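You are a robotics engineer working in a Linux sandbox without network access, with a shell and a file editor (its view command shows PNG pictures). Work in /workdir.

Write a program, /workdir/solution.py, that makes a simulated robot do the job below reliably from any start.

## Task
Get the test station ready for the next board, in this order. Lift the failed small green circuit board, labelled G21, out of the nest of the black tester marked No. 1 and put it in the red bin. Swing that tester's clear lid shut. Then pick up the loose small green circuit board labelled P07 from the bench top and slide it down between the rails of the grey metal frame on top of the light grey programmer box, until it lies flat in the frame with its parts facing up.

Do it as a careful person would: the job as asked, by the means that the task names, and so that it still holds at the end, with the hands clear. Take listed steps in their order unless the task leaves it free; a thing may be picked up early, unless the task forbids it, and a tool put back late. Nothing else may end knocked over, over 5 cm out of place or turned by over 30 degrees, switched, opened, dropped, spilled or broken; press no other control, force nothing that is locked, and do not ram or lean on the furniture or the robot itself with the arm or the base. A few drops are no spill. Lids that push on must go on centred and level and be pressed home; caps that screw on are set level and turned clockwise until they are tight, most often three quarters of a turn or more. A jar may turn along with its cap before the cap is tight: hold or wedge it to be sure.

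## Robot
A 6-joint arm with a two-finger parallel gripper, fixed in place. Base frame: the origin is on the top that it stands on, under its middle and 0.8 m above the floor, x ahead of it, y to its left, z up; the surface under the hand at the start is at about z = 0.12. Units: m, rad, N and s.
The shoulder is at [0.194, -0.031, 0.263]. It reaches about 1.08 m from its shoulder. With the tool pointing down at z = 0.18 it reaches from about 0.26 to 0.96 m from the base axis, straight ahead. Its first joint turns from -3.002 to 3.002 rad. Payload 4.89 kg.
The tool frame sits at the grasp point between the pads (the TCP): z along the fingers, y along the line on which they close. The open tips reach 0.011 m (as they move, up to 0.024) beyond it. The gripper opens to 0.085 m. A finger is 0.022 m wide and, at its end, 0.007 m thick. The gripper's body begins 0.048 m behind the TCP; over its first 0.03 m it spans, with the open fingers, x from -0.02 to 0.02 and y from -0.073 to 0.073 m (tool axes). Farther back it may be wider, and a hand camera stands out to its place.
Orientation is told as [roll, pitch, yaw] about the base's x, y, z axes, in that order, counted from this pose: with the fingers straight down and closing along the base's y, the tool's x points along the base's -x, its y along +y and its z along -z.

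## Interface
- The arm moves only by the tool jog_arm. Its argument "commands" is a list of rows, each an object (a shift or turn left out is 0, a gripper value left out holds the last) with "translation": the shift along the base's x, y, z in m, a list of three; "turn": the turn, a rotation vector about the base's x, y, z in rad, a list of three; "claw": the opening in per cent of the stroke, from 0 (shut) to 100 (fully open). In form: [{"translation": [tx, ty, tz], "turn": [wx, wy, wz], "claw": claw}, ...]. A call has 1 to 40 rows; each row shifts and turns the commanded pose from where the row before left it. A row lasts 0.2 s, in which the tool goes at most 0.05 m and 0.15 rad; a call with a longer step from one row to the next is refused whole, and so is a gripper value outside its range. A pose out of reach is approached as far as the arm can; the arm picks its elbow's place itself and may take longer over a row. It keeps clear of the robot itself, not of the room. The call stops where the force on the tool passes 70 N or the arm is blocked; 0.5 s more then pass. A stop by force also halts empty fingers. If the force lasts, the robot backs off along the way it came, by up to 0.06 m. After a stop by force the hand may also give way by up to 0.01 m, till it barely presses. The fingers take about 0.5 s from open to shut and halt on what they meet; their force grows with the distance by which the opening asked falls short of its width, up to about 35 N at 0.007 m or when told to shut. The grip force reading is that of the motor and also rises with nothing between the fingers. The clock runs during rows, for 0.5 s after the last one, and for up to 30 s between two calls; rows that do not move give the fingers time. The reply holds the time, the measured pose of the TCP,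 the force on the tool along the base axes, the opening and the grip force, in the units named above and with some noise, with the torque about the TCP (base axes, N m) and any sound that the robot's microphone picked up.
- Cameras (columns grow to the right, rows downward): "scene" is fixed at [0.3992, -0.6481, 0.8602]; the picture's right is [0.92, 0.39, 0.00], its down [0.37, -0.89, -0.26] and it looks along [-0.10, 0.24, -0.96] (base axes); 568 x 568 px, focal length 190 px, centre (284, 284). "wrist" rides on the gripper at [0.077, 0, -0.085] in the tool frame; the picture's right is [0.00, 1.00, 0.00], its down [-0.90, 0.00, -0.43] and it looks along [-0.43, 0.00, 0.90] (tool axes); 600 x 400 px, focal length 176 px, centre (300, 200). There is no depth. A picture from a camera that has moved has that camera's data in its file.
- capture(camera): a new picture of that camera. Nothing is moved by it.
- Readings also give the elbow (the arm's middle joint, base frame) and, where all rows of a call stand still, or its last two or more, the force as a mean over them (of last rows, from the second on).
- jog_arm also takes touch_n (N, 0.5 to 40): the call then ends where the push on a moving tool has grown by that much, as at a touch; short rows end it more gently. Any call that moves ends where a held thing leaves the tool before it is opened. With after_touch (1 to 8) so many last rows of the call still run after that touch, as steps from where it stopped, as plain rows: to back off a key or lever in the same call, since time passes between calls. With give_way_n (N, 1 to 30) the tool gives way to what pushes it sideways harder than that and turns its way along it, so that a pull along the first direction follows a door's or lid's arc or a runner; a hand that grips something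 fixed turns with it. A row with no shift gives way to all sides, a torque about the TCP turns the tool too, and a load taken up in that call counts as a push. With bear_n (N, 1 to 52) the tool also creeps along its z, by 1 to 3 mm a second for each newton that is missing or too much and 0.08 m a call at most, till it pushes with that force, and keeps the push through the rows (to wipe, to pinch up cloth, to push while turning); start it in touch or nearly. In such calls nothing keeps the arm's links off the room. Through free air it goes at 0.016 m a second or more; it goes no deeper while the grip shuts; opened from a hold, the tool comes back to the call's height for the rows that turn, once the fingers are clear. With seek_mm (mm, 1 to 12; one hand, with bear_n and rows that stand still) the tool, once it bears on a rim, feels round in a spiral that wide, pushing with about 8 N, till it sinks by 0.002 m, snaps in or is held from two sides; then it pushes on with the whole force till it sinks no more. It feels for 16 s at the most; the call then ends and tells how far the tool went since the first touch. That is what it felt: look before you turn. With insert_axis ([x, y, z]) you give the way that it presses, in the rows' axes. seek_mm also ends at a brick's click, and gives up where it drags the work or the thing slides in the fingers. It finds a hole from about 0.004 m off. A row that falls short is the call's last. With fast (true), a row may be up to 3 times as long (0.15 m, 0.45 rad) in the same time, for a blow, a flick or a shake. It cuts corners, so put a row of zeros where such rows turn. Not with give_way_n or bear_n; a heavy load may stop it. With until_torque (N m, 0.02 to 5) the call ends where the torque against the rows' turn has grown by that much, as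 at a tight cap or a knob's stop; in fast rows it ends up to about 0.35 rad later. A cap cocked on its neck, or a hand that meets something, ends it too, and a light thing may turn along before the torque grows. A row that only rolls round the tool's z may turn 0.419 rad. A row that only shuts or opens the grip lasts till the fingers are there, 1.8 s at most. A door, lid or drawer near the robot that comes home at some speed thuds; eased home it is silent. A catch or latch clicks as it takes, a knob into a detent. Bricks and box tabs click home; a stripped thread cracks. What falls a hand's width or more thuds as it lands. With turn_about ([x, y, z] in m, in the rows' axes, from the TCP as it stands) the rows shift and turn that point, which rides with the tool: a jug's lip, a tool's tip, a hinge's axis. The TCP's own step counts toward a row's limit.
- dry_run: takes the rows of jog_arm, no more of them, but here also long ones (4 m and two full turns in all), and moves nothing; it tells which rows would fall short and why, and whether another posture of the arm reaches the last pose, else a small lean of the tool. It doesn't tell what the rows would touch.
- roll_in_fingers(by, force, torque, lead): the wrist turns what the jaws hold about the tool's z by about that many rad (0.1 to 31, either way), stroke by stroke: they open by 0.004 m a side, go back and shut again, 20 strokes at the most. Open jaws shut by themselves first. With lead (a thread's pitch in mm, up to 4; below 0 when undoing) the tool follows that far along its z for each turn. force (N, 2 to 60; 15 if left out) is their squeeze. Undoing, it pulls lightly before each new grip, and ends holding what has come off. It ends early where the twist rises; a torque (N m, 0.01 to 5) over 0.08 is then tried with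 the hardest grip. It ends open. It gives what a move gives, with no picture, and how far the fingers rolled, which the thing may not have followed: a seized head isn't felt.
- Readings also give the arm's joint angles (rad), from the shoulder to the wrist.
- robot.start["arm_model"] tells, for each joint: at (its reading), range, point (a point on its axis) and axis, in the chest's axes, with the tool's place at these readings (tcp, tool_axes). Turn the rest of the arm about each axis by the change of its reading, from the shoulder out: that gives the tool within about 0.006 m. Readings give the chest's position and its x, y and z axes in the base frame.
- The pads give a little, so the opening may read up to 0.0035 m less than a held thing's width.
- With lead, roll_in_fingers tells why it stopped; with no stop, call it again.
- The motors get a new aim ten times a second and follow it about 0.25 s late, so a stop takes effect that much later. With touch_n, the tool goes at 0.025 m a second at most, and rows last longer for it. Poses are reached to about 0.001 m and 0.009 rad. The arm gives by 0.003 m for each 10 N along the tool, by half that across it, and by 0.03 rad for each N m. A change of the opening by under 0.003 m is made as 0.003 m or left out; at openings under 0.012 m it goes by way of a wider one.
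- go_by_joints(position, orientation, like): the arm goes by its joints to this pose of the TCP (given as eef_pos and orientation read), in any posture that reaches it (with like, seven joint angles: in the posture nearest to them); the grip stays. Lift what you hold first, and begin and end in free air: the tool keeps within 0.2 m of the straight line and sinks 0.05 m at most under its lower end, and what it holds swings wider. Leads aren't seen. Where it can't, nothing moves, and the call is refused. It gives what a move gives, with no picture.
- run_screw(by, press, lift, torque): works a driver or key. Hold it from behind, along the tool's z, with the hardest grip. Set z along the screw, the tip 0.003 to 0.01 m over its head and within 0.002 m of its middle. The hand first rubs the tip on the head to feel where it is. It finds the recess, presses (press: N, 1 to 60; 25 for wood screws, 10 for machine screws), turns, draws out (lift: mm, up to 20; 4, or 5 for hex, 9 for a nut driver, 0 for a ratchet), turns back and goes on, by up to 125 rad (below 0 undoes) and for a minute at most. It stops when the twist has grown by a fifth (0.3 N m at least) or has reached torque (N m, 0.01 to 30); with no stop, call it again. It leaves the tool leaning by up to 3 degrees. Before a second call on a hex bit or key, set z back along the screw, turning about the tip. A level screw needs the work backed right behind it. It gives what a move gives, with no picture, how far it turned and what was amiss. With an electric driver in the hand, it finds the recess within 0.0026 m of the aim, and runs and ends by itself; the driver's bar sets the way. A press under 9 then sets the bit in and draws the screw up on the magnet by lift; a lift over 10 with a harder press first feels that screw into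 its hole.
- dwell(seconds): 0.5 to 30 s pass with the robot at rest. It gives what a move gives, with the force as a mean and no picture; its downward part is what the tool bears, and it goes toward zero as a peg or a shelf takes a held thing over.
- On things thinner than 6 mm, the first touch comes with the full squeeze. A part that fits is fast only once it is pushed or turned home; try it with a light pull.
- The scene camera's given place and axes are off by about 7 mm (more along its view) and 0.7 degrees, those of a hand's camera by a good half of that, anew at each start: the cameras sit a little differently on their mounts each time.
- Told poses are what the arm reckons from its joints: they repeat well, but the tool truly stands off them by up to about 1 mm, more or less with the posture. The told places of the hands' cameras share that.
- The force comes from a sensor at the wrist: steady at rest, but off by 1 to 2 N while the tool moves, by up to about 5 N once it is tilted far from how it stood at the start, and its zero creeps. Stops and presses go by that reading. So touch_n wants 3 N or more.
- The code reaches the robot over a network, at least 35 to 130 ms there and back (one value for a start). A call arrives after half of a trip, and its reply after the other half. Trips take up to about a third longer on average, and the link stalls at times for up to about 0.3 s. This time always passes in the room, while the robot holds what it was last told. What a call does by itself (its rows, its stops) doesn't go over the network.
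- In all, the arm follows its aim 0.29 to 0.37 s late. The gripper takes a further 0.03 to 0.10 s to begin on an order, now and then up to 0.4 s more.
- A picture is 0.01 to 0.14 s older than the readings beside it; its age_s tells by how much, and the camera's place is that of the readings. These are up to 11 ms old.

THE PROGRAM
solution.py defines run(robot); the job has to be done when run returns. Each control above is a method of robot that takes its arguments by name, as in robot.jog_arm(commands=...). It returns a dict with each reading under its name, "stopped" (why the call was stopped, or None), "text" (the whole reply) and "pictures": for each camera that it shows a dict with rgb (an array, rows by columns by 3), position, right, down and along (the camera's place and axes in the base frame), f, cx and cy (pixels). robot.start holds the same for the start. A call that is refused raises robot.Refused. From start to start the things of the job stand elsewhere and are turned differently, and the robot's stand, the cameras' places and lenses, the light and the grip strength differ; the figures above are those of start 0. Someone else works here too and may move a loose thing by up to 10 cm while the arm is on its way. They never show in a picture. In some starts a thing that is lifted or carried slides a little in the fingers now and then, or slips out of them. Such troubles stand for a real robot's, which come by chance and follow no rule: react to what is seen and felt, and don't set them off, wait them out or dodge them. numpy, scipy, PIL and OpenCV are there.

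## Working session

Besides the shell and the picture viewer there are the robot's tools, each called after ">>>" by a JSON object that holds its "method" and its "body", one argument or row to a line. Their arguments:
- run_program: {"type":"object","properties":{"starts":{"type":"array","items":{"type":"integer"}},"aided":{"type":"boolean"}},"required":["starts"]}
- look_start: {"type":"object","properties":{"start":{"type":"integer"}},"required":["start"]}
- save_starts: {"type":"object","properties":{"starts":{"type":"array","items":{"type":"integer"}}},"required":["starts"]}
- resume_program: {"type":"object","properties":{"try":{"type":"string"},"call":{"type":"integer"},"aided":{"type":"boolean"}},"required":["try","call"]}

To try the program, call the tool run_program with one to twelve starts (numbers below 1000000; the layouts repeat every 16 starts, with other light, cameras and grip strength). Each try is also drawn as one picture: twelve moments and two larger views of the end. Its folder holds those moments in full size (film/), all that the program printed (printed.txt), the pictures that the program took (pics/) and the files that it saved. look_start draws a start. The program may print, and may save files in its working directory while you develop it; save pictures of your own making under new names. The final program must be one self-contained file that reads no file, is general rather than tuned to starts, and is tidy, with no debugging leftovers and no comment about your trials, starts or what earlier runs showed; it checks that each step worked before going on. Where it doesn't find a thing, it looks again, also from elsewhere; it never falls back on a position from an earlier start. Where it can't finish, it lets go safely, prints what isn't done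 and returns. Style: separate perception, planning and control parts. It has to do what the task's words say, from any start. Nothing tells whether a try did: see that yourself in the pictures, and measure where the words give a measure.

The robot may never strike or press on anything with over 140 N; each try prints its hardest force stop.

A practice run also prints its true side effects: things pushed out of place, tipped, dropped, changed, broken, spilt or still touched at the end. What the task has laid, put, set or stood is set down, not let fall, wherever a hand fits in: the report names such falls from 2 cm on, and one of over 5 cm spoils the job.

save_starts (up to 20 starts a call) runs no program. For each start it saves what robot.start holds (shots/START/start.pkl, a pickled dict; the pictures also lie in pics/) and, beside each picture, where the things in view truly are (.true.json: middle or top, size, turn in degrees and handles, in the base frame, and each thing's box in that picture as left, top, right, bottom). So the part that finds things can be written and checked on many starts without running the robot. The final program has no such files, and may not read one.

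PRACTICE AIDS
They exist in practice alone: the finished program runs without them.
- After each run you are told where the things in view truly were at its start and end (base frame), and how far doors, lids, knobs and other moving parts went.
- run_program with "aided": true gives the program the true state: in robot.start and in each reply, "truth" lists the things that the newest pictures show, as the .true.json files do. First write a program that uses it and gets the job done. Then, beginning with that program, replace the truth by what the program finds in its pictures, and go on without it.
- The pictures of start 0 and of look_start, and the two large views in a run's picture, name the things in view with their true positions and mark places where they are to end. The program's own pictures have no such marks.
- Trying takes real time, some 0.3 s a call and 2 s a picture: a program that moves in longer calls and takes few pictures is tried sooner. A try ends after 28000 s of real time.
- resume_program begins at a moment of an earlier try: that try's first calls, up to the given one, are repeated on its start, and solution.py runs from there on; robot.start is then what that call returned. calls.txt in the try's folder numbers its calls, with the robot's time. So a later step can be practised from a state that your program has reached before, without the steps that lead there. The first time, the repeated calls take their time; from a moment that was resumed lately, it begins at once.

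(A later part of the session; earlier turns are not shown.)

>>> {"method": "run_program", "body": {
  "starts": [0],
  "aided": true
}}

```text
start 0: the program ran to its end; ended at 29 s after 31 calls; force stops 0; side effects: none; picture: runs/003_start0/film.png
truly, at the start (base frame, m): circuit board middle [0.164, -0.728, 0.147], turned 180.0 degrees; reject bin middle [0.461, 0.007, 0.063], turned 64.0 degrees; far tester lid middle [0.35, -0.727, 0.202], turned to 128.0 degrees (shut 0.0, open 128.0); circuit board middle [0.436, -0.177, 0.005], turned -26.0 degrees; programmer nest top [0.301, -0.462, 0.204], turned -90.0 degrees
truly, at the end (base frame, m): circuit board middle [0.164, -0.728, 0.147], turned 180.0 degrees; reject bin middle [0.461, 0.007, 0.063], turned 64.0 degrees; far tester lid middle [0.35, -0.727, 0.202], turned to 128.0 degrees (shut 0.0, open 128.0); circuit board middle [0.436, -0.177, 0.005], turned -26.0 degrees; programmer nest top [0.301, -0.462, 0.204], turned -90.0 degrees; programmer power switch middle [0.285, -0.266, 0.103], turned to 90.0 degrees (shut 0.0, open 90.0); near tester lid middle [0.541, 0.363, 0.202], turned to 128.0 degrees (shut 0.0, open 128.0); thing middle [0.48, -0.323, 0.028], turned 180.0 degrees; thing middle [0.425, -0.323, 0.028], turned 180.0 degrees; near tester probe nest middle [0.366, 0.374, 0.129], slid to -0.0 (shut 0.0, open 0.004); thing middle [0.535, -0.323, 0.028], turned 180.0 degrees; near tester power switch middle [0.216, 0.327, 0.136], turned to 90.0 degrees (shut 0.0, open 90.0)
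truly, parts that move: far tester lid turns from 0 (shut) to 128 (open) degrees: 128 at the start, 128 to 128 on the way, 128 at the end; tray clamp pad slides from 0 (shut) to 20 (open) mm: -0 at the start, -0 to -0 on the way, -0 at the end; far tester probe nest slides from 0 (shut) to 4 (open) mm: -0 at the start, -0 to -0 on the way, -0 at the end; far tester power switch turns from 0 (shut) to 90 (open) degrees: 90 at the start, 90 to 90 on the way, 90 at the end; far tester start button slides from 0 (shut) to 4 (open) mm: -0 at the start, -0 to -0 on the way, -0 at the end; far tester reset button slides from 0 (shut) to 4 (open) mm: -0 at the start, -0 to -0 on the way, -0 at the end; air shut-off lever turns from 0 (shut) to 90 (open) degrees: 0 at the start, 0 to 0 on the way, 0 at the end; turner head turns from 0 (shut) to 180 (open) degrees: 0 at the start, 0 to 0 on the way, 0 at the end
0, 1.0]]
 t=3.5 [0.2005, -0.7283, 0.2998] [0.001, 0.0, -0.002] F [-0.2, 0.3, 0.0] M [-0.03, -0.04, 0.01] op 0.0851 0.1 q [-1.562, 0.611, 0.0, 1.138, 1.747, 1.571, -1.56]  
 t=4.9 [0.1645, -0.7282, 0.2099] [0.0, -0.002, -0.002] F [-0.2, 0.2, 0.1] M [-0.01, -0.03, 0.0] op 0.0851 0.1 q [-1.613, 0.658, 0.0, 1.299, 1.957, 1.569, -1.611]  
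 t=8.1 [0.1645, -0.7278, 0.2607] [-0.004, -0.001, -1.571] F [-0.4, -0.2, -0.8] M [0.04, -0.05, 0.0] op 0.0851 0.1 q [-1.611, 0.616, 0.0, 1.232, 1.852, 1.574, -0.038]  
 t=9.2 [0.1645, -0.7279, 0.2] [-0.004, -0.001, -1.569] F [-0.2, 0.4, 0.7] M [-0.05, -0.04, 0.01] op 0.0851 0.0 q [-1.611, 0.667, 0.0, 1.311, 1.979, 1.574, -0.04]  
 t=10.8 [0.2003, -0.6992, 0.3505] [-0.004, -0.003, -1.569] F [-0.5, 0.1, -0.2] M [0.01, -0.06, -0.01] op 0.0851 0.1 q [-1.56, 0.517, 0.0, 1.157, 1.677, 1.574, 0.009]  
 t=12.3 [0.3505, -0.6496, 0.3501] [-0.005, -0.003, -1.569] F [-1.0, -0.3, 0.3] M [0.07, -0.15, 0.0] op 0.0851 0.1 q [-1.337, 0.515, 0.0, 1.162, 1.677, 1.578, 0.232]  
 t=14.1 [0.3004, -0.4616, 0.3006] [-0.001, -0.006, -1.569] F [-0.1, -0.3, 0.1] M [0.07, -0.02, 0.02] op 0.0851 0.1 q [-1.349, 0.089, 0.0, 1.859, 1.953, 1.574, 0.22]  
 t=15.3 [0.3006, -0.4622, 0.2454] [-0.003, -0.002, -1.569] F [-0.4, 0.5, 0.4] M [-0.03, -0.05, 0.0] op 0.0851 0.1 q [-1.349, 0.152, 0.0, 1.943, 2.094, 1.574, 0.22]  
 t=18.5 [0.3007, -0.4621, 0.2453] [-0.004, -0.004, 0.0] F [-0.3, -0.3, 0.3] M [0.06, -0.03, 0.0] op 0.0851 0.0 q [-1.351, 0.15, 0.0, 1.946, 2.098, 1.569, -1.351]  
 t=19.7 [0.3301, -0.4617, 0.3007] [-0.004, -0.002, 0.002] F [-0.7, 0.2, -0.6] M [-0.02, -0.1, 0.0] op 0.0851 0.0 q [-1.295, 0.122, 0.0, 1.82, 1.946, 1.571, -1.297]  
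 t=21.9 [0.4361, -0.1767, 0.3002] [-0.005, -0.002, 0.002] F [-0.5, -0.2, 0.2] M [0.02, -0.08, -0.02] op 0.0851 0.0 q [-0.764, -0.175, 0.0, 2.11, 1.941, 1.574, -0.766]  
 t=23.5 [0.4354, -0.1769, 0.1601] [-0.002, -0.002, 0.002] F [-0.3, 0.2, 0.5] M [-0.01, -0.03, 0.01] op 0.0851 0.0 q [-0.77, 0.056, 0.0, 2.332, 2.389, 1.571, -0.77]  
 t=25.1 [0.4358, -0.1772, 0.0605] [-0.004, 0.002, -0.455] F [-0.1, -0.4, 0.6] M [0.05, -0.02, 0.02] op 0.0851 0.1 q [-0.766, 0.34, 0.0, 2.403, 2.742, 1.574, -0.311]  
 t=27.1 [0.4358, -0.1774, 0.3004] [0.002, -0.003, 0.004] F [-0.1, 0.4, -0.6] M [-0.05, 0.02, -0.02] op 0.0851 0.1 q [-0.771, -0.175, 0.0, 2.108, 1.936, 1.567, -0.775]  
 t=28.6 [0.4597, 0.0002, 0.3003] [-0.005, 0.0, 0.002] F [-0.3, 0.2, 0.0] M [-0.02, -0.06, 0.01] op 0.0851 0.1 q [-0.339, -0.215, 0.0, 2.14, 1.927, 1.576, -0.34]
```

```bash
cd /workdir; ls -R runs/003_start0 | head -80; cat runs/003_start0/calls.txt | head; head -c 3500 runs/003_start0/printed.txt; ls
```

```text
runs/003_start0:
a0.pkl
a1.pkl
a10.pkl
a11.pkl
a12.pkl
a13.pkl
a2.pkl
a3.pkl
a4.pkl
a5.pkl
a6.pkl
a7.pkl
a8.pkl
a9.pkl
calls.txt
film
film.png
pics
printed.txt
s12.pkl
solution.py

runs/003_start0/film:
00_0s.png
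01_8s.png
02_8s.png
03_14s.png
04_14s.png
05_20s.png
06_20s.png
07_25s.png
08_25s.png
09_25s.png
10_25s.png
11_29s.png

runs/003_start0/pics:
000_scene.json
000_scene.png
000_wrist.json
000_wrist.png
002_wrist.json
002_wrist.png
004_wrist.json
004_wrist.png
006_wrist.json
006_wrist.png
009_wrist.json
009_wrist.png
011_wrist.json
011_wrist.png
014_wrist.json
014_wrist.png
017_wrist.json
017_wrist.png
019_wrist.json
019_wrist.png
021_wrist.json
021_wrist.png
024_wrist.json
024_wrist.png
026_wrist.json
026_wrist.png
028_wrist.json
028_wrist.png
031_wrist.json
031_wrist.png
032_scene.json
032_scene.png
035_wrist.json
035_wrist.png
1 1.7 s jog_arm
2 1.8 s capture
3 3.5 s jog_arm
4 3.6 s capture
5 4.9 s jog_arm
6 4.9 s capture
7 8.1 s jog_arm
8 8.1 s capture
9 9.2 s jog_arm
10 9.3 s capture
[{'name': 'circuit board', 'centre': [0.164, -0.728, 0.147], 'size': [0.056, 0.084, 0.01], 'yaw': 180.0, 'tilt': 0, 'foot_top_z': [0.142, 0.153]}, {'name': 'reject bin', 'centre': [0.461, 0.007, 0.063], 'size': [0.15, 0.235, 0.125], 'yaw': 64.0, 'tilt': 0, 'foot_top_z': [0.0, 0.125], 'handles': [[0.564, -0.043, 0.065]]}, {'name': 'far tester lid', 'centre': [0.35, -0.727, 0.202], 'handles': [[0.421, -0.728, 0.23]], 'moves': 'turns', 'axis': [0.0, 1.0, 0.0], 'pivot': [0.275, -0.73, 0.145], 'now': 128.0, 'shut_open': [0.0, 128.0]}, {'name': 'circuit board', 'centre': [0.436, -0.177, 0.005], 'size': [0.056, 0.084, 0.01], 'yaw': -26.0, 'tilt': 0, 'foot_top_z': [0.0, 0.011]}, {'name': 'programmer nest', 'top': [0.301, -0.462, 0.204], 'size': [0.06, 0.088], 'yaw': -90.0}]
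 t=1.7 [0.2011, -0.5997, 0.4494] [0.001, 0.002, -0.002] F [-0.9, 0.3, 0.3] M [-0.03, -0.11, 0.0] op 0.0851 0.0 q [-1.559, 0.262, 0.0, 1.262, 1.524, 1.573, -1.557]  
dict_keys(['stopped', 'text', 'time', 'eef_pos', 'orientation', 'force', 'moment', 'opening', 'gripper_force', 'joint angles', 'elbow', "joints allow a turn about the tool's z of", 'chest position', 'chest axes', 'truth', 'pictures']) dict_keys([])
time: 1.7
eef_pos: [0.2011, -0.5997, 0.4494]
orientation: [0.001, 0.002, -0.002]
force: [-0.9, 0.3, 0.3]
moment: [-0.03, -0.11, 0.0]
opening: 0.0851
gripper_force: 0.0
joint angles: [-1.559, 0.262, 0.0, 1.262, 1.524, 1.573, -1.557]
elbow: [0.0682, -0.11, 0.673]
joints allow a turn about the tool's z of: [4.538, -1.396]
chest position: [0.0001, -0.0002, 0.2629]
chest axes: [[1.0, 0.0, 0.0], [0.0, 1.0, 0.0], [0.0, 0.0, 1.0]]
 t=3.5 [0.2005, -0.7283, 0.2998] [0.001, 0.0, -0.002] F [-0.2, 0.3, 0.0] M [-0.03, -0.04, 0.01] op 0.0851 0.1 q [-1.562, 0.611, 0.0, 1.138, 1.747, 1.571, -1.56]  
 t=4.9 [0.1645, -0.7282, 0.2099] [0.0, -0.002, -0.002] F [-0.2, 0.2, 0.1] M [-0.01, -0.03, 0.0] op 0.0851 0.1 q [-1.613, 0.658, 0.0, 1.299, 1.957, 1.569, -1.611]  
 t=8.1 [0.1645, -0.7278, 0.2607] [-0.004, -0.001, -1.571] F [-0.4, -0.2, -0.8] M [0.04, -0.05, 0.0] op 0.0851 0.1 q [-1.611, 0.616, 0.0, 1.232, 1.852, 1.574, -0.038]  
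 t=9.2 [0.1645, -0.7279, 0.2] [-0.004, -0.001, -1.569] F [-0.2, 0.4, 0.7] M [-0.05, -0.04, 0.01] op 0.0851 0.0 q [-1.611, 0.667, 0.0, 1.311, 1.979, 1.574, -0.04]  
 t=10.8 [0.2003, -0.6992, 0.3505] [-0.004, -0.003, -1.569] F [-0.5, 0.1, -0.2] M [0.01, -0.06, -0.01] op 0.0851 0.1 q [-1.56, 0.517, 0.0, 1.157, 1.677, 1.574, 0.009]  
 t=12.3 [0.3505, -0.6496, 0.3501] [-0.005, -0.003, -1.569] F [-1.0, -0.3, 0.3] M [0.07, -0.15, 0.0] op 0.0851 0.1 q [-1.337, 0.515, 0.0, 1.162, 1.677, 1.578, 0.232]  
 t=14.1 [0.3004, -0.4616, 0.3006] [-0.001, -0.006, -1.569] F [-0.1, -0.3, 0.1] M [0.07, -0.02, 0.02] op 0.0851 0.1 q [-1.349, 0.089, 0.0, 1.859, 1.953, 1.574, 0.22]  
 t=15.3 [0.3006, -0.4622, 0.2454] [-0.003, -0.002, -1.569] F [-0.4, 0.5, 0.4] M [-0.03, -0.05, 0.0] op 0.0851 0.1 q [-1.349, 0.152, 0.0, 1.943, 2.094, 1.574, 0.22]  
 t=18.5 [0.3007, -0.4621, 0.2453] [-0.004, -0.004, 0.0] F [-0.3, -0.3, 0.3] M [0.06, -0.03, 0.0] op 0.0851 0.0 q [-1.351, 0.15, 0.0, 1.946, 2.098, 1.569, -1.351]  
 t=19.7 [0.3301, -0.4617, 0.3007] [-0.004, -0.002, 0.002] F [-0.7, 0.2, -0.6] M [-0.02, -0.1, 0.0] op 0.0851 0.0 q [-1.295, 0.122, 0.0, 1.82, 1.946, 1.571, -1.297]  
 t=21.9 [0.4361, -0.1767, 0.3002] [-0.005, -0.002, 0.002] F [-0.5, -0.2, 0.2] M [0.02, -0.08, -0.02] op 0.0851 0.0 q [-0.764, -0.175, 0.0, 2.11, 1.941, 1.574, -0.766]  
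 t=23.5 [0.4354, -0.1769, 0.1601] [-0.002, -0.002, 0.002dev
pics
runs
shots
solution.py
start0
```

View /workdir/runs/003_start0/film.png

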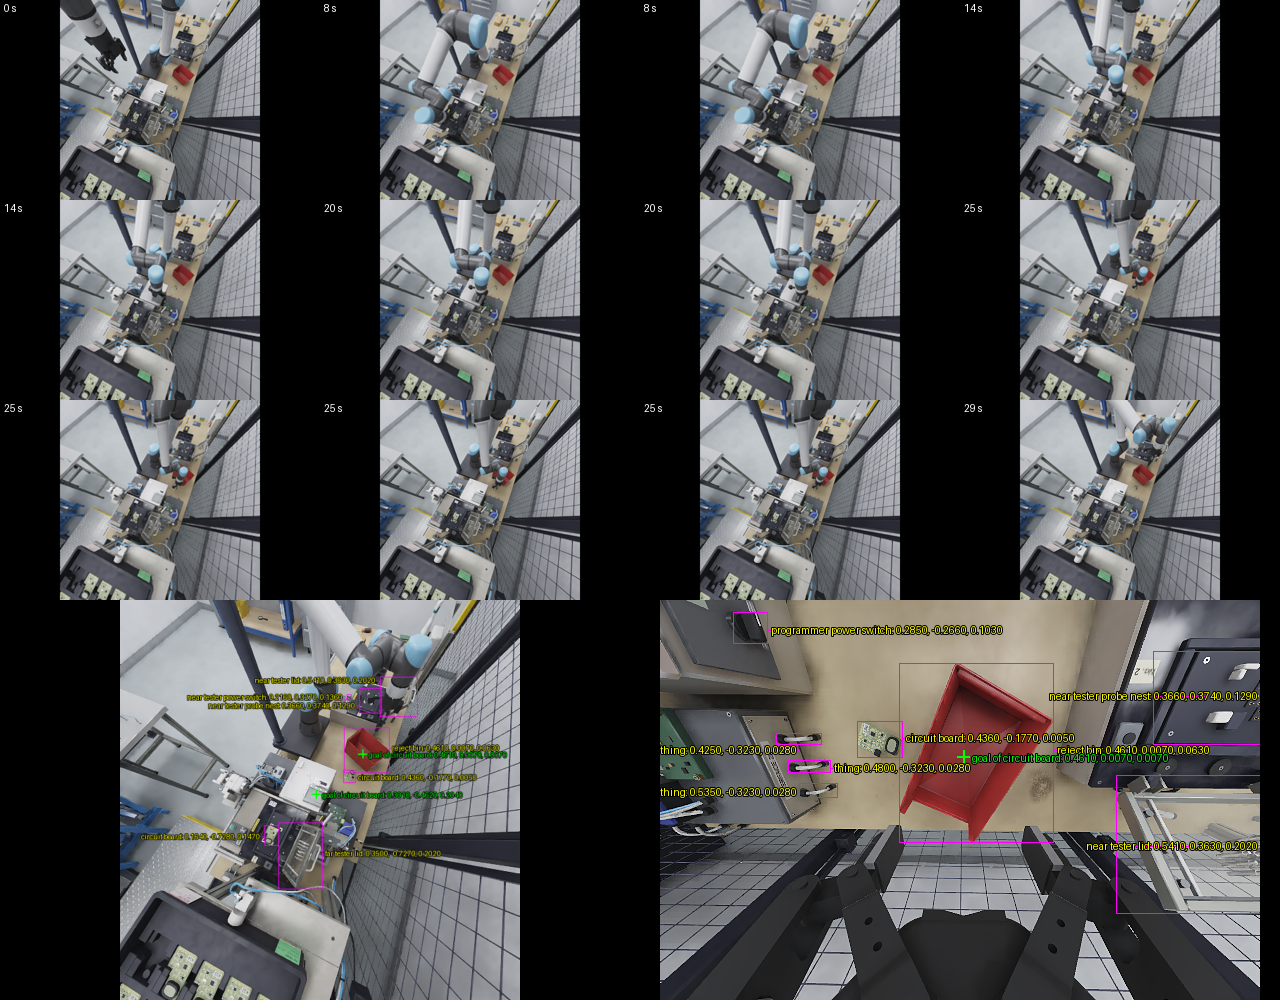

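```bash
cd /workdir; mkdir -p view; cat > dev/show.py <<'EOF'
import sys, pickle, cv2, numpy as np
# usage: show.py out scale cols files...
out, sc, cols = sys.argv[1], float(sys.argv[2]), int(sys.argv[3])
ims=[]
for f in sys.argv[4:]:
    crop=None
    if '@' in f:
        f,c=f.split('@'); crop=list(map(int,c.split(',')))
    im = pickle.load(open(f,'rb'))['rgb'][:,:,::-1].copy() if f.endswith('.pkl') else cv2.imread(f)
    if crop: im=im[crop[1]:crop[3],crop[0]:crop[2]]
    im=cv2.resize(im,None,fx=sc,fy=sc,interpolation=cv2.INTER_CUBIC if sc>=1 else cv2.INTER_AREA)
    cv2.putText(im,'/'.join(f.split('/')[-3:]).replace('runs/','').replace('pics/',''),(4,14),0,0.45,(0,255,255),1)
    ims.append(im)
h=max(i.shape[0] for i in ims); w=max(i.shape[1] for i in ims)
rows=(len(ims)+cols-1)//cols
C=np.zeros((rows*h,cols*w,3),np.uint8)
for k,i in enumerate(ims): C[k//cols*h:k//cols*h+i.shape[0],k%cols*w:k%cols*w+i.shape[1]]=i
cv2.imwrite('view/'+out+'.png',C)
EOF
R=runs/003_start0; python3 dev/show.py a 1.5 2 $R/a{0,1,2,3,4,5}.pkl;  python3 dev/show.py b 1.5 2 $R/a{6,7,8,9,11,12}.pkl
```

```text
(no output)
```

View /workdir/view/a.png

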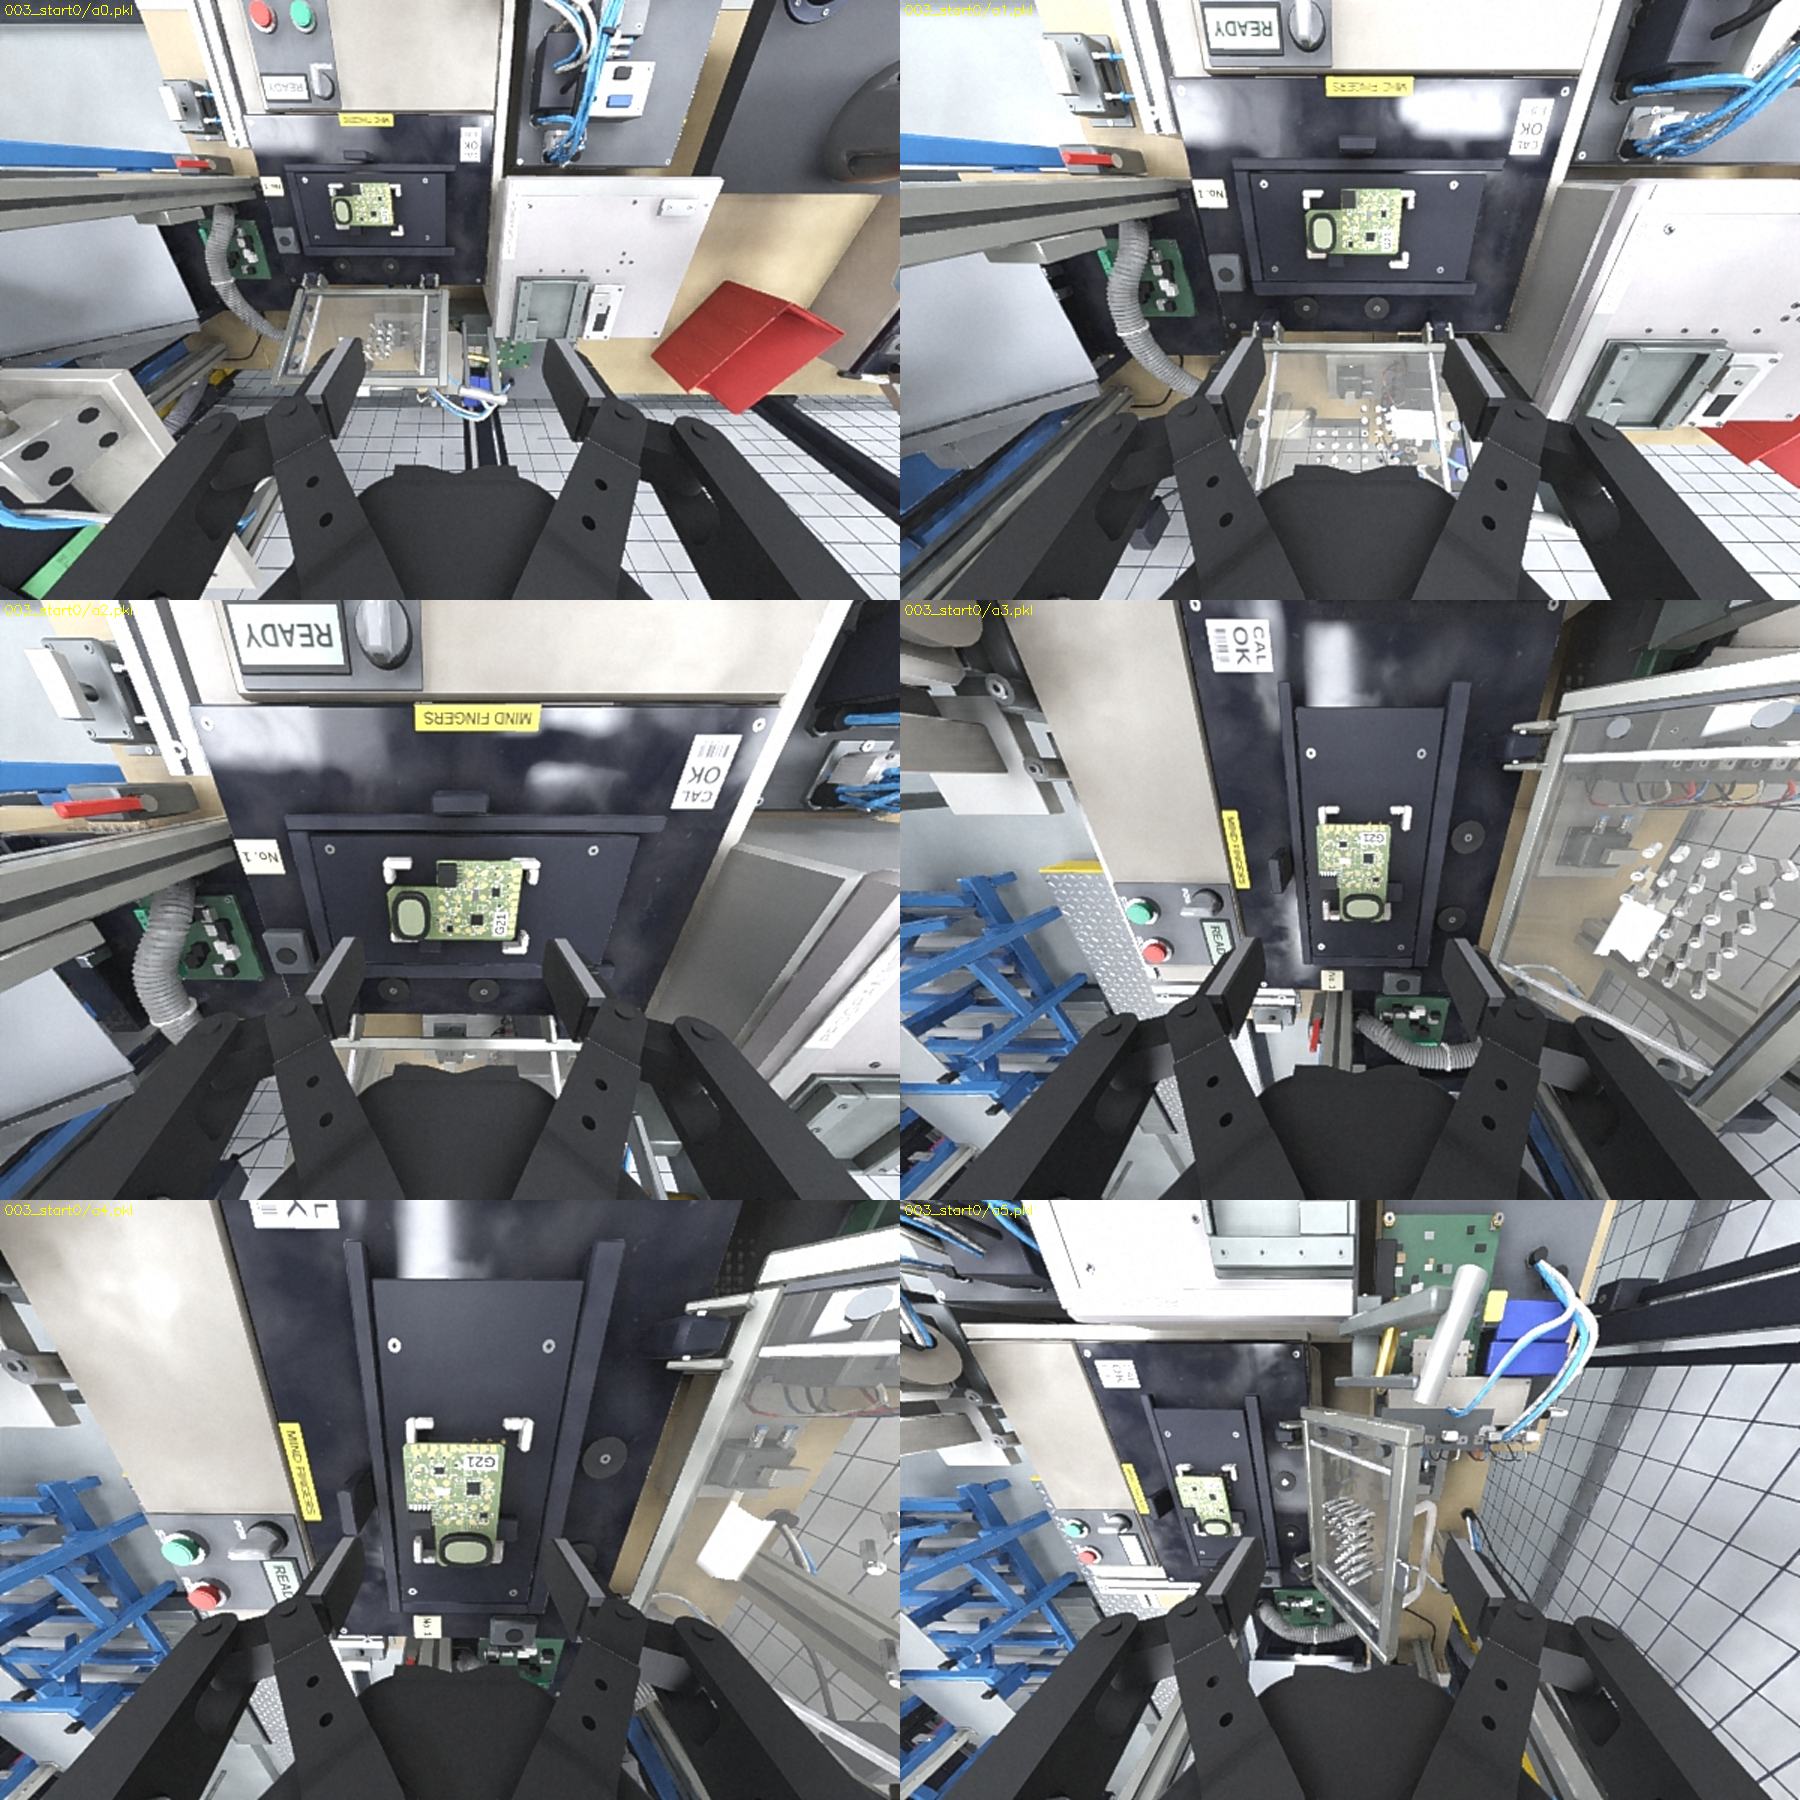

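View /workdir/view/b.png

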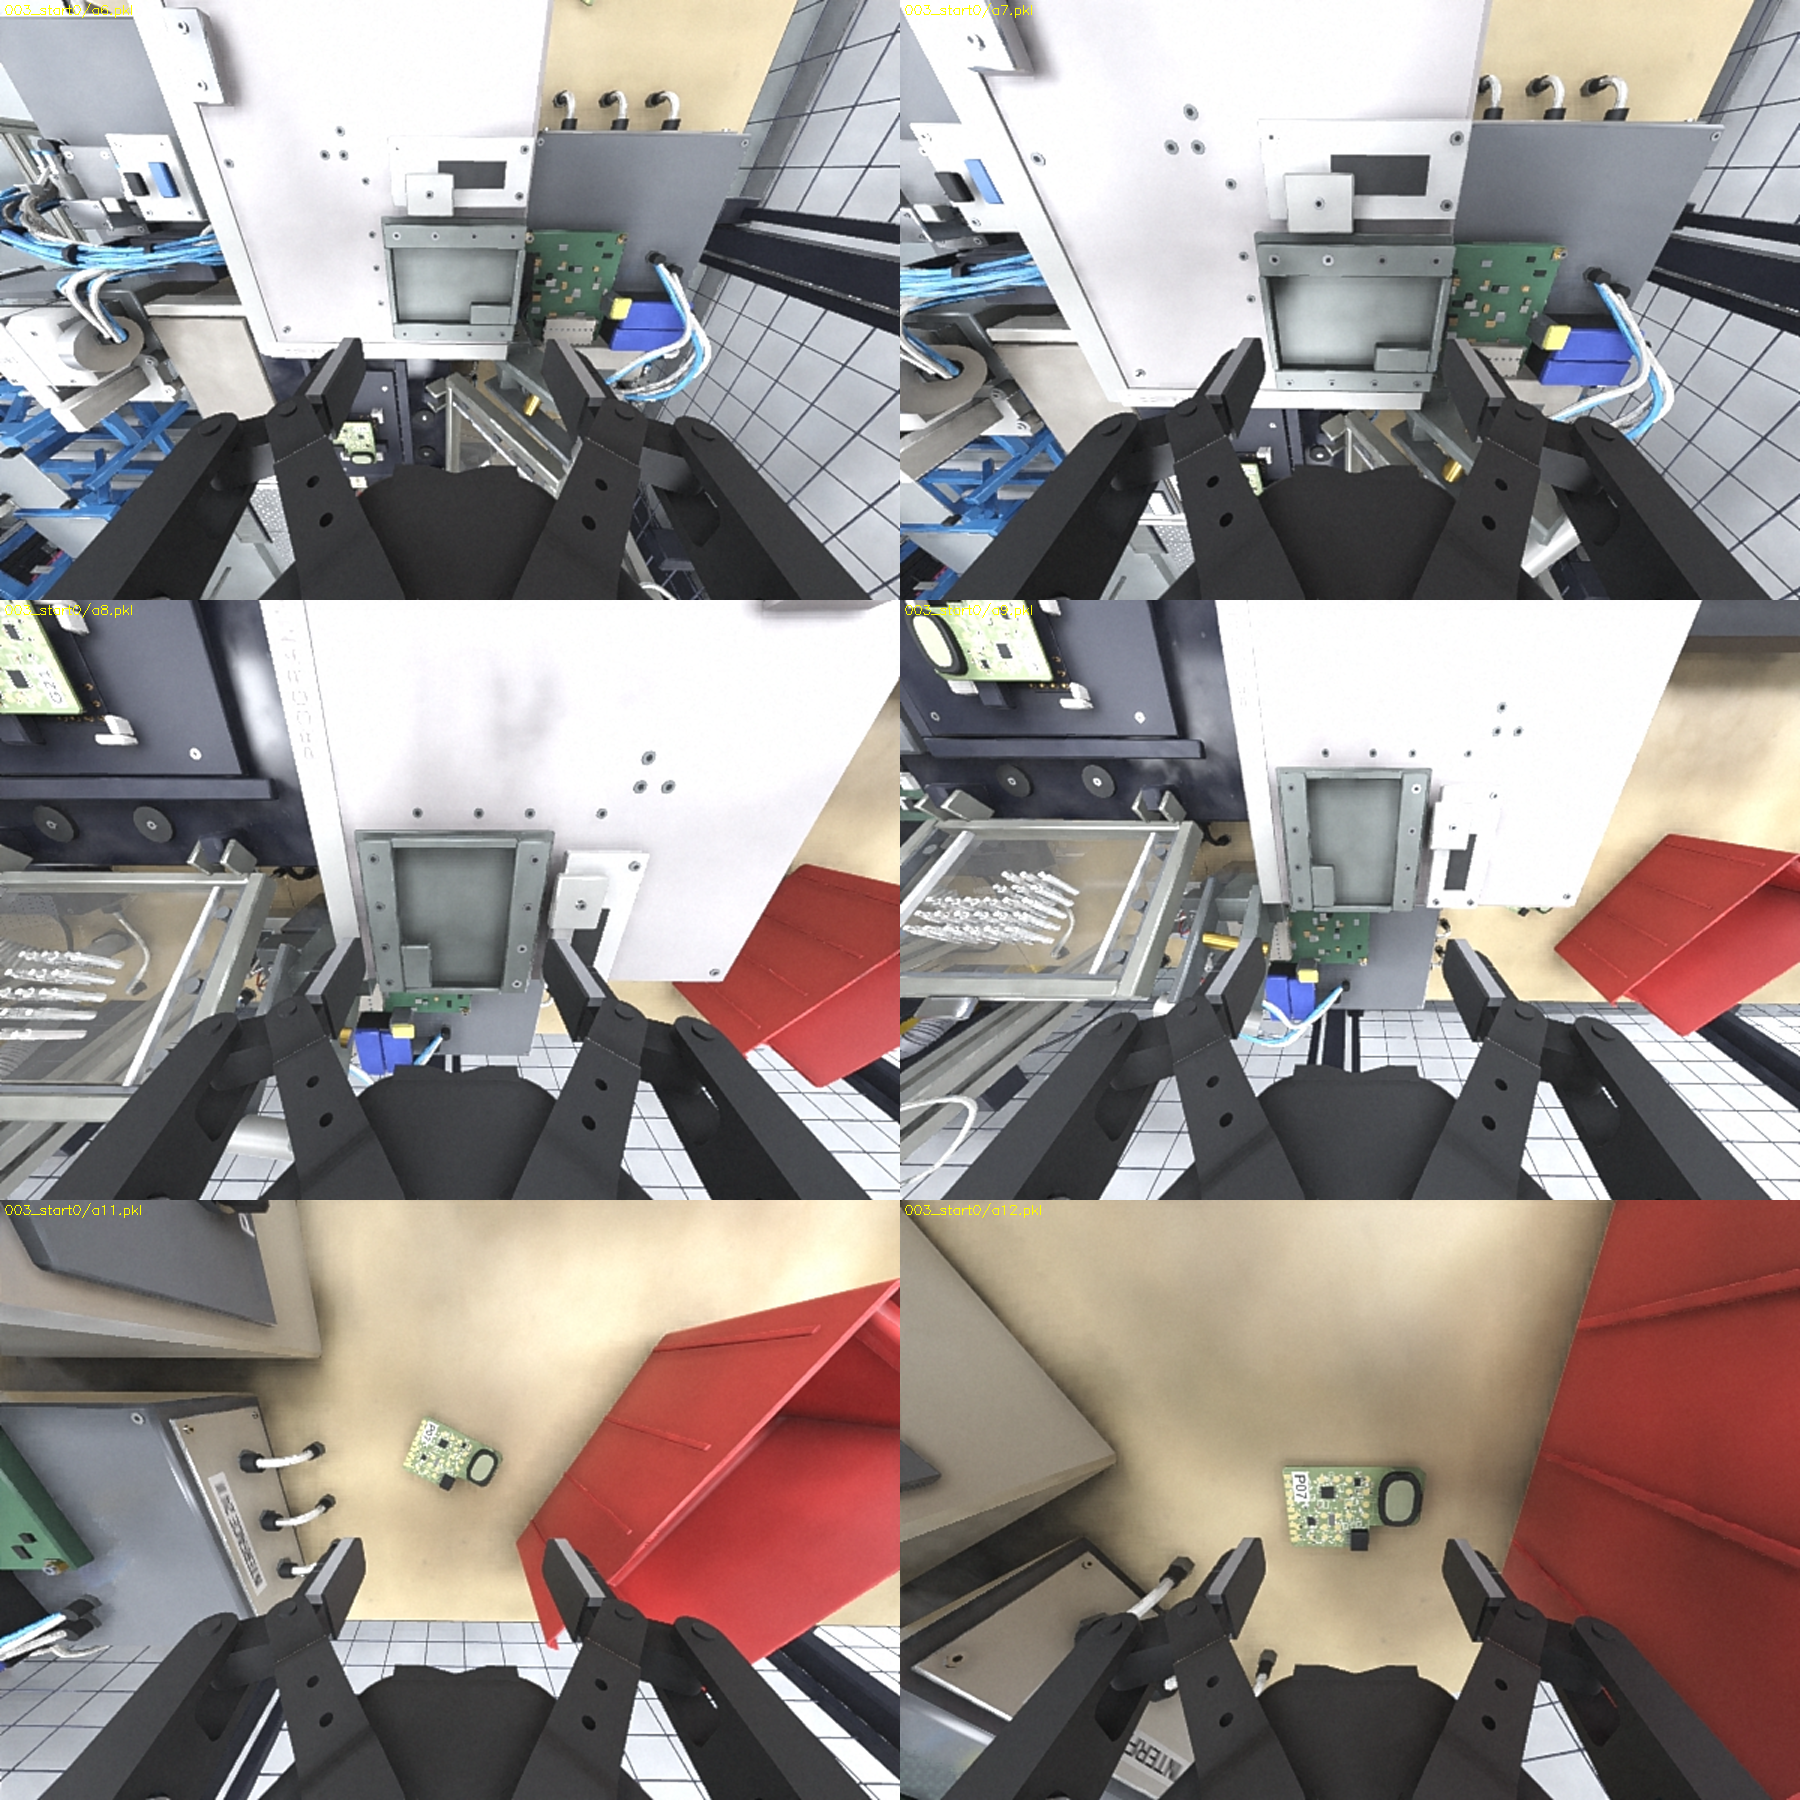

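```bash
cd /workdir; R=runs/003_start0; python3 dev/show.py a 5 2 $R/a7.pkl@220,100,400,280 $R/a8.pkl@220,110,400,290 $R/a12.pkl@220,120,400,300 $R/a2.pkl@220,110,400,290
```

```text
(no output)
```

View /workdir/view/a.png

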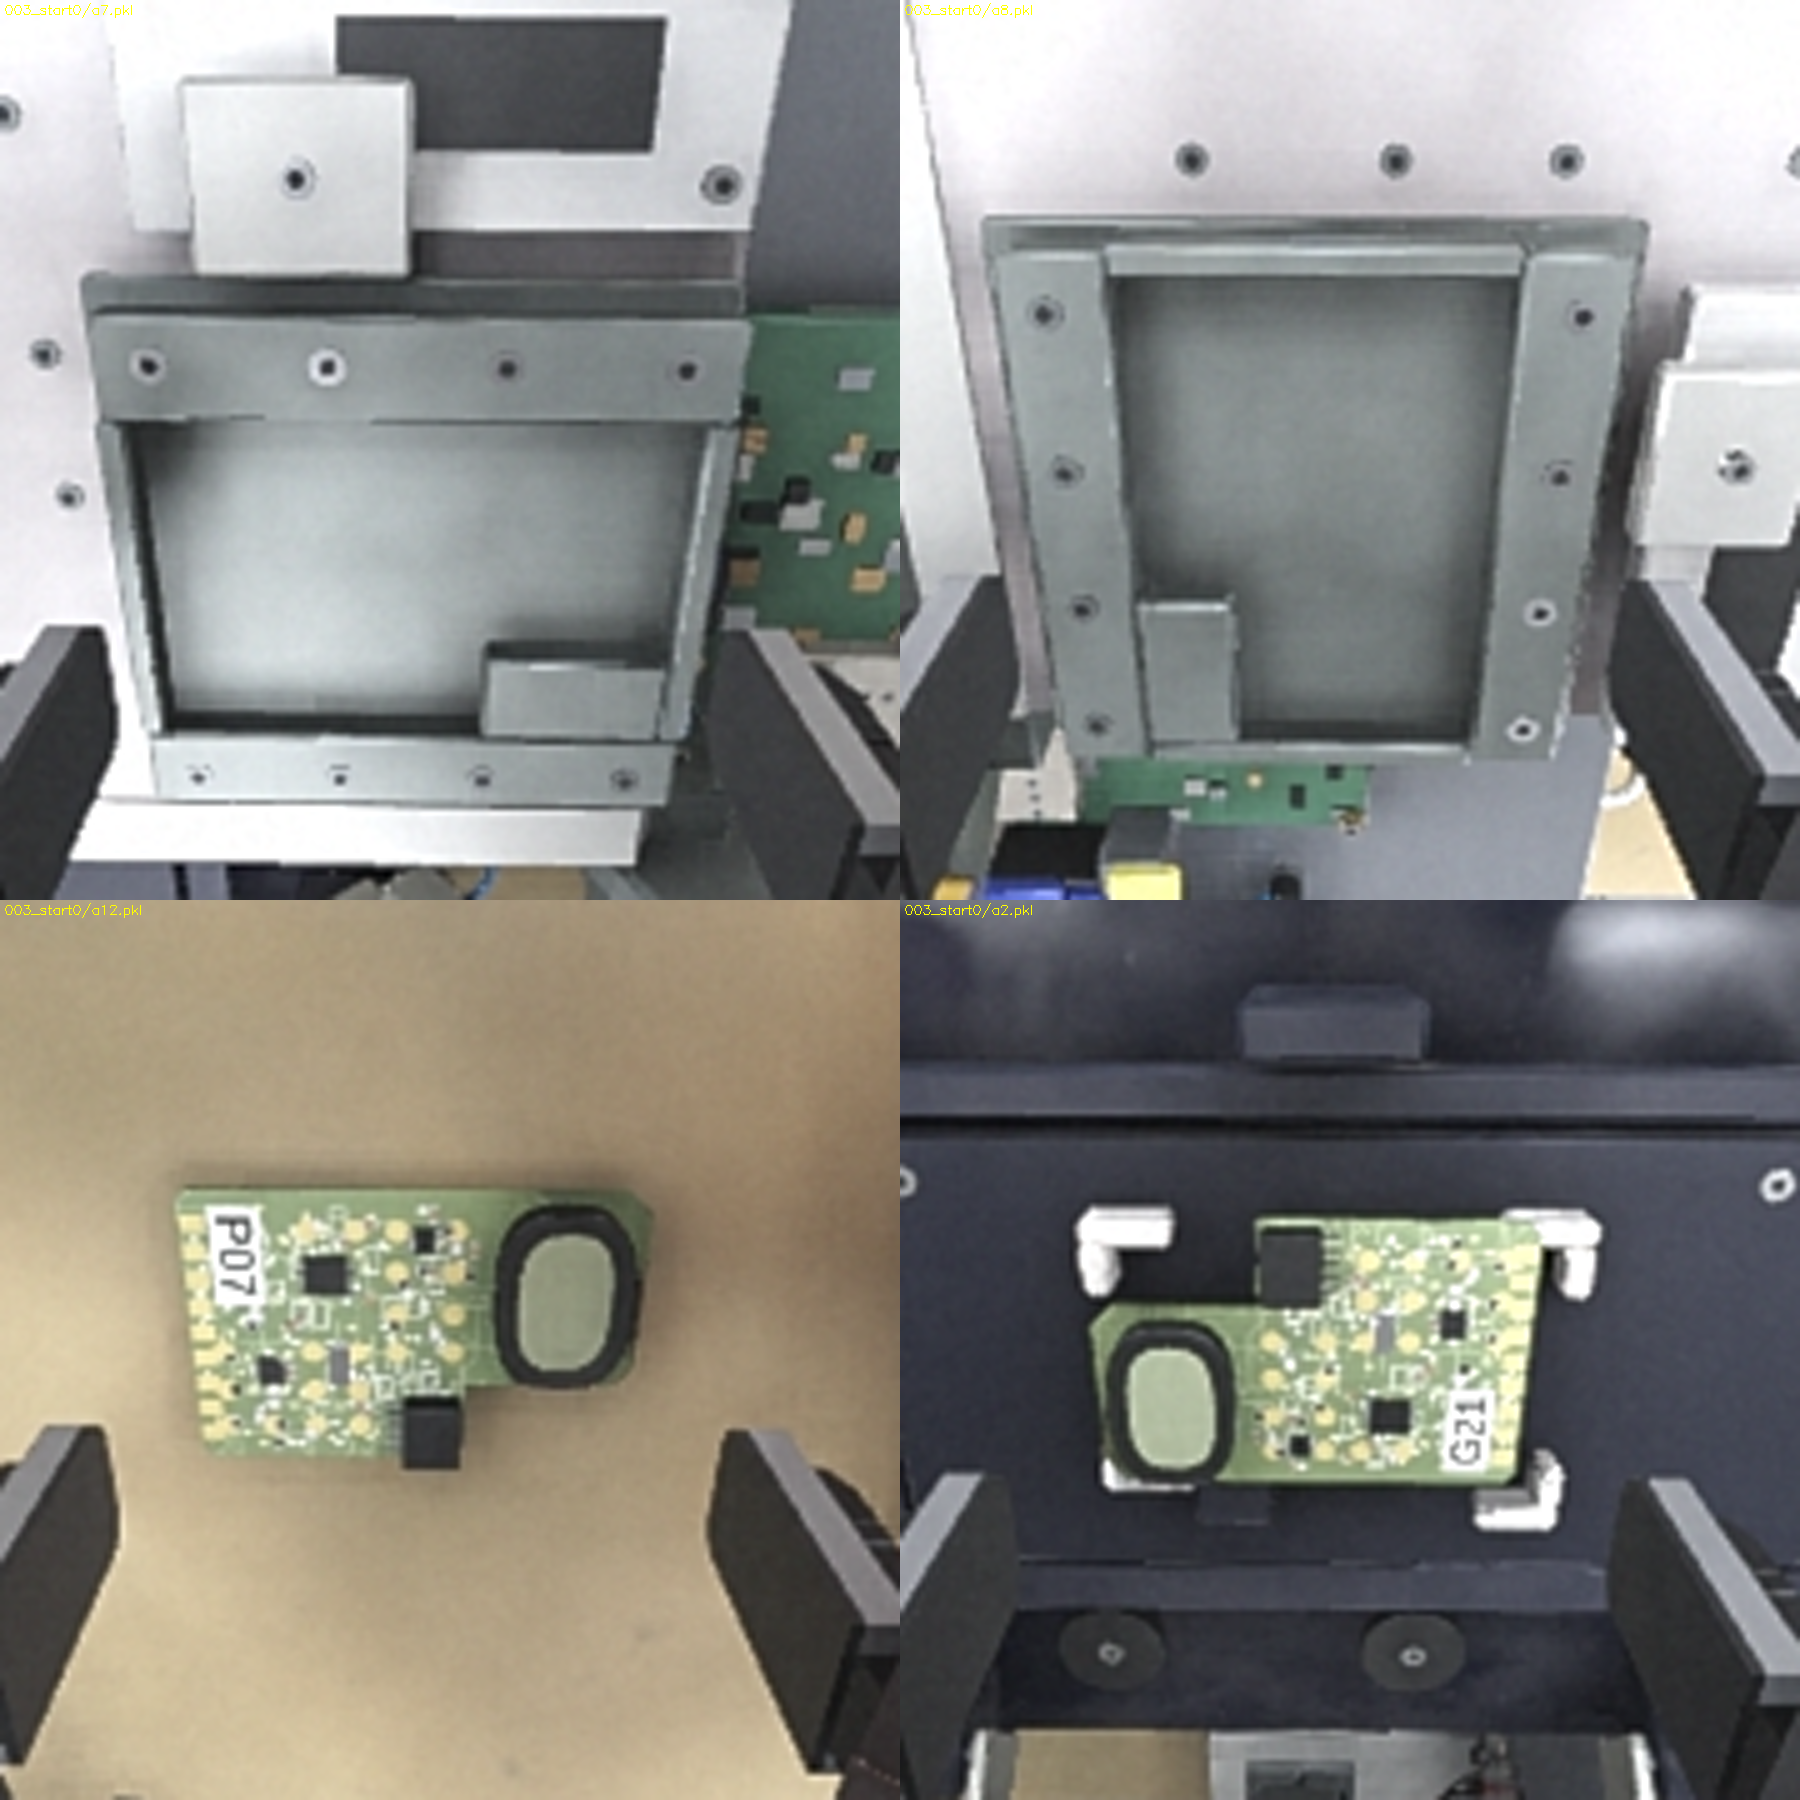

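```bash
cd /workdir; cat > dev/geo.py <<'EOF'
import pickle, numpy as np, cv2, json
np.set_printoptions(precision=4,suppress=True,linewidth=200)
def load(f):
    if f.endswith('.pkl'): return pickle.load(open(f,'rb'))
    d={k:(np.array(v) if isinstance(v,list) else v) for k,v in json.load(open(f.replace('.png','.json'))).items()}
    d['rgb']=cv2.imread(f)[:,:,::-1].copy(); return d
def ray(p,u,v):
    return np.array(p['along'])+(u-p['cx'])/p['f']*np.array(p['right'])+(v-p['cy'])/p['f']*np.array(p['down'])
def onz(p,u,v,z):
    d=ray(p,u,v); o=np.array(p['position']); return o+d*(z-o[2])/d[2]
def proj(p,X):
    d=np.asarray(X)-p['position']; w=d@p['along']
    return np.stack([p['cx']+p['f']*(d@p['right'])/w,p['cy']+p['f']*(d@p['down'])/w],-1)
def tri(obs):
    A=np.zeros((3,3));b=np.zeros(3)
    for p,u,v in obs:
        d=ray(p,u,v);d/=np.linalg.norm(d);M=np.eye(3)-np.outer(d,d);A+=M;b+=M@p['position']
    X=np.linalg.solve(A,b)
    return X,[np.round(proj(p,X)-[u,v],1) for p,u,v in obs]
def ortho(p,c,half,res,yaw=0,grid=0.01):
    n=int(round(2*half/res)); g=(np.arange(n)+.5)*res-half
    U,V=np.meshgrid(g,-g); a=np.radians(yaw)
    X=np.stack([c[0]+np.cos(a)*U-np.sin(a)*V,c[1]+np.sin(a)*U+np.cos(a)*V,np.full_like(U,c[2])],-1)
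    uv=proj(p,X).astype(np.float32)-0.5
    im=cv2.remap(np.ascontiguousarray(p['rgb'][:,:,::-1]),uv[...,0],uv[...,1],cv2.INTER_CUBIC)
    if grid:
        k=int(half/grid)
        for i in range(-k,k+1):
            for j in range(-k,k+1):
                q=(int(round(n/2+i*grid/res-.5)),int(round(n/2-j*grid/res-.5)))
                cv2.drawMarker(im,q,(0,0,255) if i or j else (255,0,0),cv2.MARKER_CROSS,5,1)
            cv2.putText(im,str(int(round(i*grid*1000))),(int(n/2+i*grid/res-8),10),0,0.33,(0,255,255),1)
            cv2.putText(im,str(int(round(i*grid*1000))),(0,int(n/2-i*grid/res+4)),0,0.33,(0,255,255),1)
    return im
def tile(ims,cols,name):
    h=max(i.shape[0] for i in ims); w=max(i.shape[1] for i in ims)
    rows=(len(ims)+cols-1)//cols
    C=np.zeros((rows*h,cols*w,3),np.uint8)
    for k,i in enumerate(ims):
        if i.ndim==2: i=cv2.cvtColor(i,cv2.COLOR_GRAY2BGR)
        C[k//cols*h:k//cols*h+i.shape[0],k%cols*w:k%cols*w+i.shape[1]]=i
    cv2.imwrite('/workdir/view/'+name+'.png',C)
EOF
cat > /tmp/t.py <<'EOF'
import sys; sys.path.insert(0,'/workdir/dev')
from geo import *
R='/workdir/runs/003_start0/'
P={k:load(R+f'a{k}.pkl') for k in range(14)}
f7=lambda u,v:(P[7],220+u/5,100+v/5); f8=lambda u,v:(P[8],220+(u-900)/5,110+v/5)
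for n,a,b in [('rail screw +y -x',(148,367),(1583,317)),('+y 2',(327,368),(1560,476)),('+y 3',(507,369),(1540,612)),('+y 4',(687,371),(1522,729)),
 ('-y 1',(198,777),(1044,314)),('-y2',(339,778),(1065,472)),('-y3',(482,779),(1082,608)),('-y4',(624,779),(1098,724)),
 ('box screw',(68,495),(1395,160)),('box screw',(44,354),(1566,161)),('block screw',(296,179),(1738,466)),('key',(487,662),(1232,602)),('plate corner',(83,273),(1645,221))]:
    print(n,*tri([f7(*a),f8(*b)]))
ims=[ortho(P[k],[0.301,-0.462,0.204],0.075,0.00025) for k in (6,7,8,9)]
ims+=[ortho(P[12],[0.436,-0.177,0.0016],0.06,0.0002,-26),ortho(P[12],[0.436,-0.177,0.0106],0.06,0.0002,-26)]
tile(ims,3,'a')
EOF
python3 /tmp/t.py
```

```text
rail screw +y -x [ 0.2611 -0.4232  0.2065] [array([-1.7, -1.4]), array([-1.7,  1.5])]
+y 2 [ 0.2872 -0.4232  0.2066] [array([-1.6, -1.5]), array([-1.5,  1.4])]
+y 3 [ 0.3133 -0.4232  0.2068] [array([-1.5, -1.6]), array([-1.2,  1.4])]
+y 4 [ 0.3393 -0.4233  0.2071] [array([-1.4, -1.5]), array([-1. ,  1.3])]
-y 1 [ 0.261  -0.5018  0.2057] [array([-0.9, -1.1]), array([-1.2,  1.3])]
-y2 [ 0.287  -0.5016  0.2058] [array([-0.9, -1.2]), array([-1.1,  1.3])]
-y3 [ 0.3134 -0.5016  0.2059] [array([-0.8, -1.2]), array([-1. ,  1.2])]
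-y4 [ 0.3394 -0.5013  0.206 ] [array([-0.9, -1.2]), array([-0.8,  1.2])]
box screw [ 0.2408 -0.4502  0.1935] [array([-1.3, -1. ]), array([-1.3,  1.3])]
box screw [ 0.241 -0.425  0.194] [array([-1.7, -1.2]), array([-1.7,  1.5])]
block screw [ 0.2841 -0.397   0.2089] [array([-2. , -1.9]), array([-1.9,  1.4])]
key [ 0.313  -0.476   0.2049] [array([-1.2, -1.5]), array([-1.1,  1.5])]
plate corner [ 0.2495 -0.4121  0.1948] [array([-1.7, -1.3]), array([-1.7,  1.4])]
```

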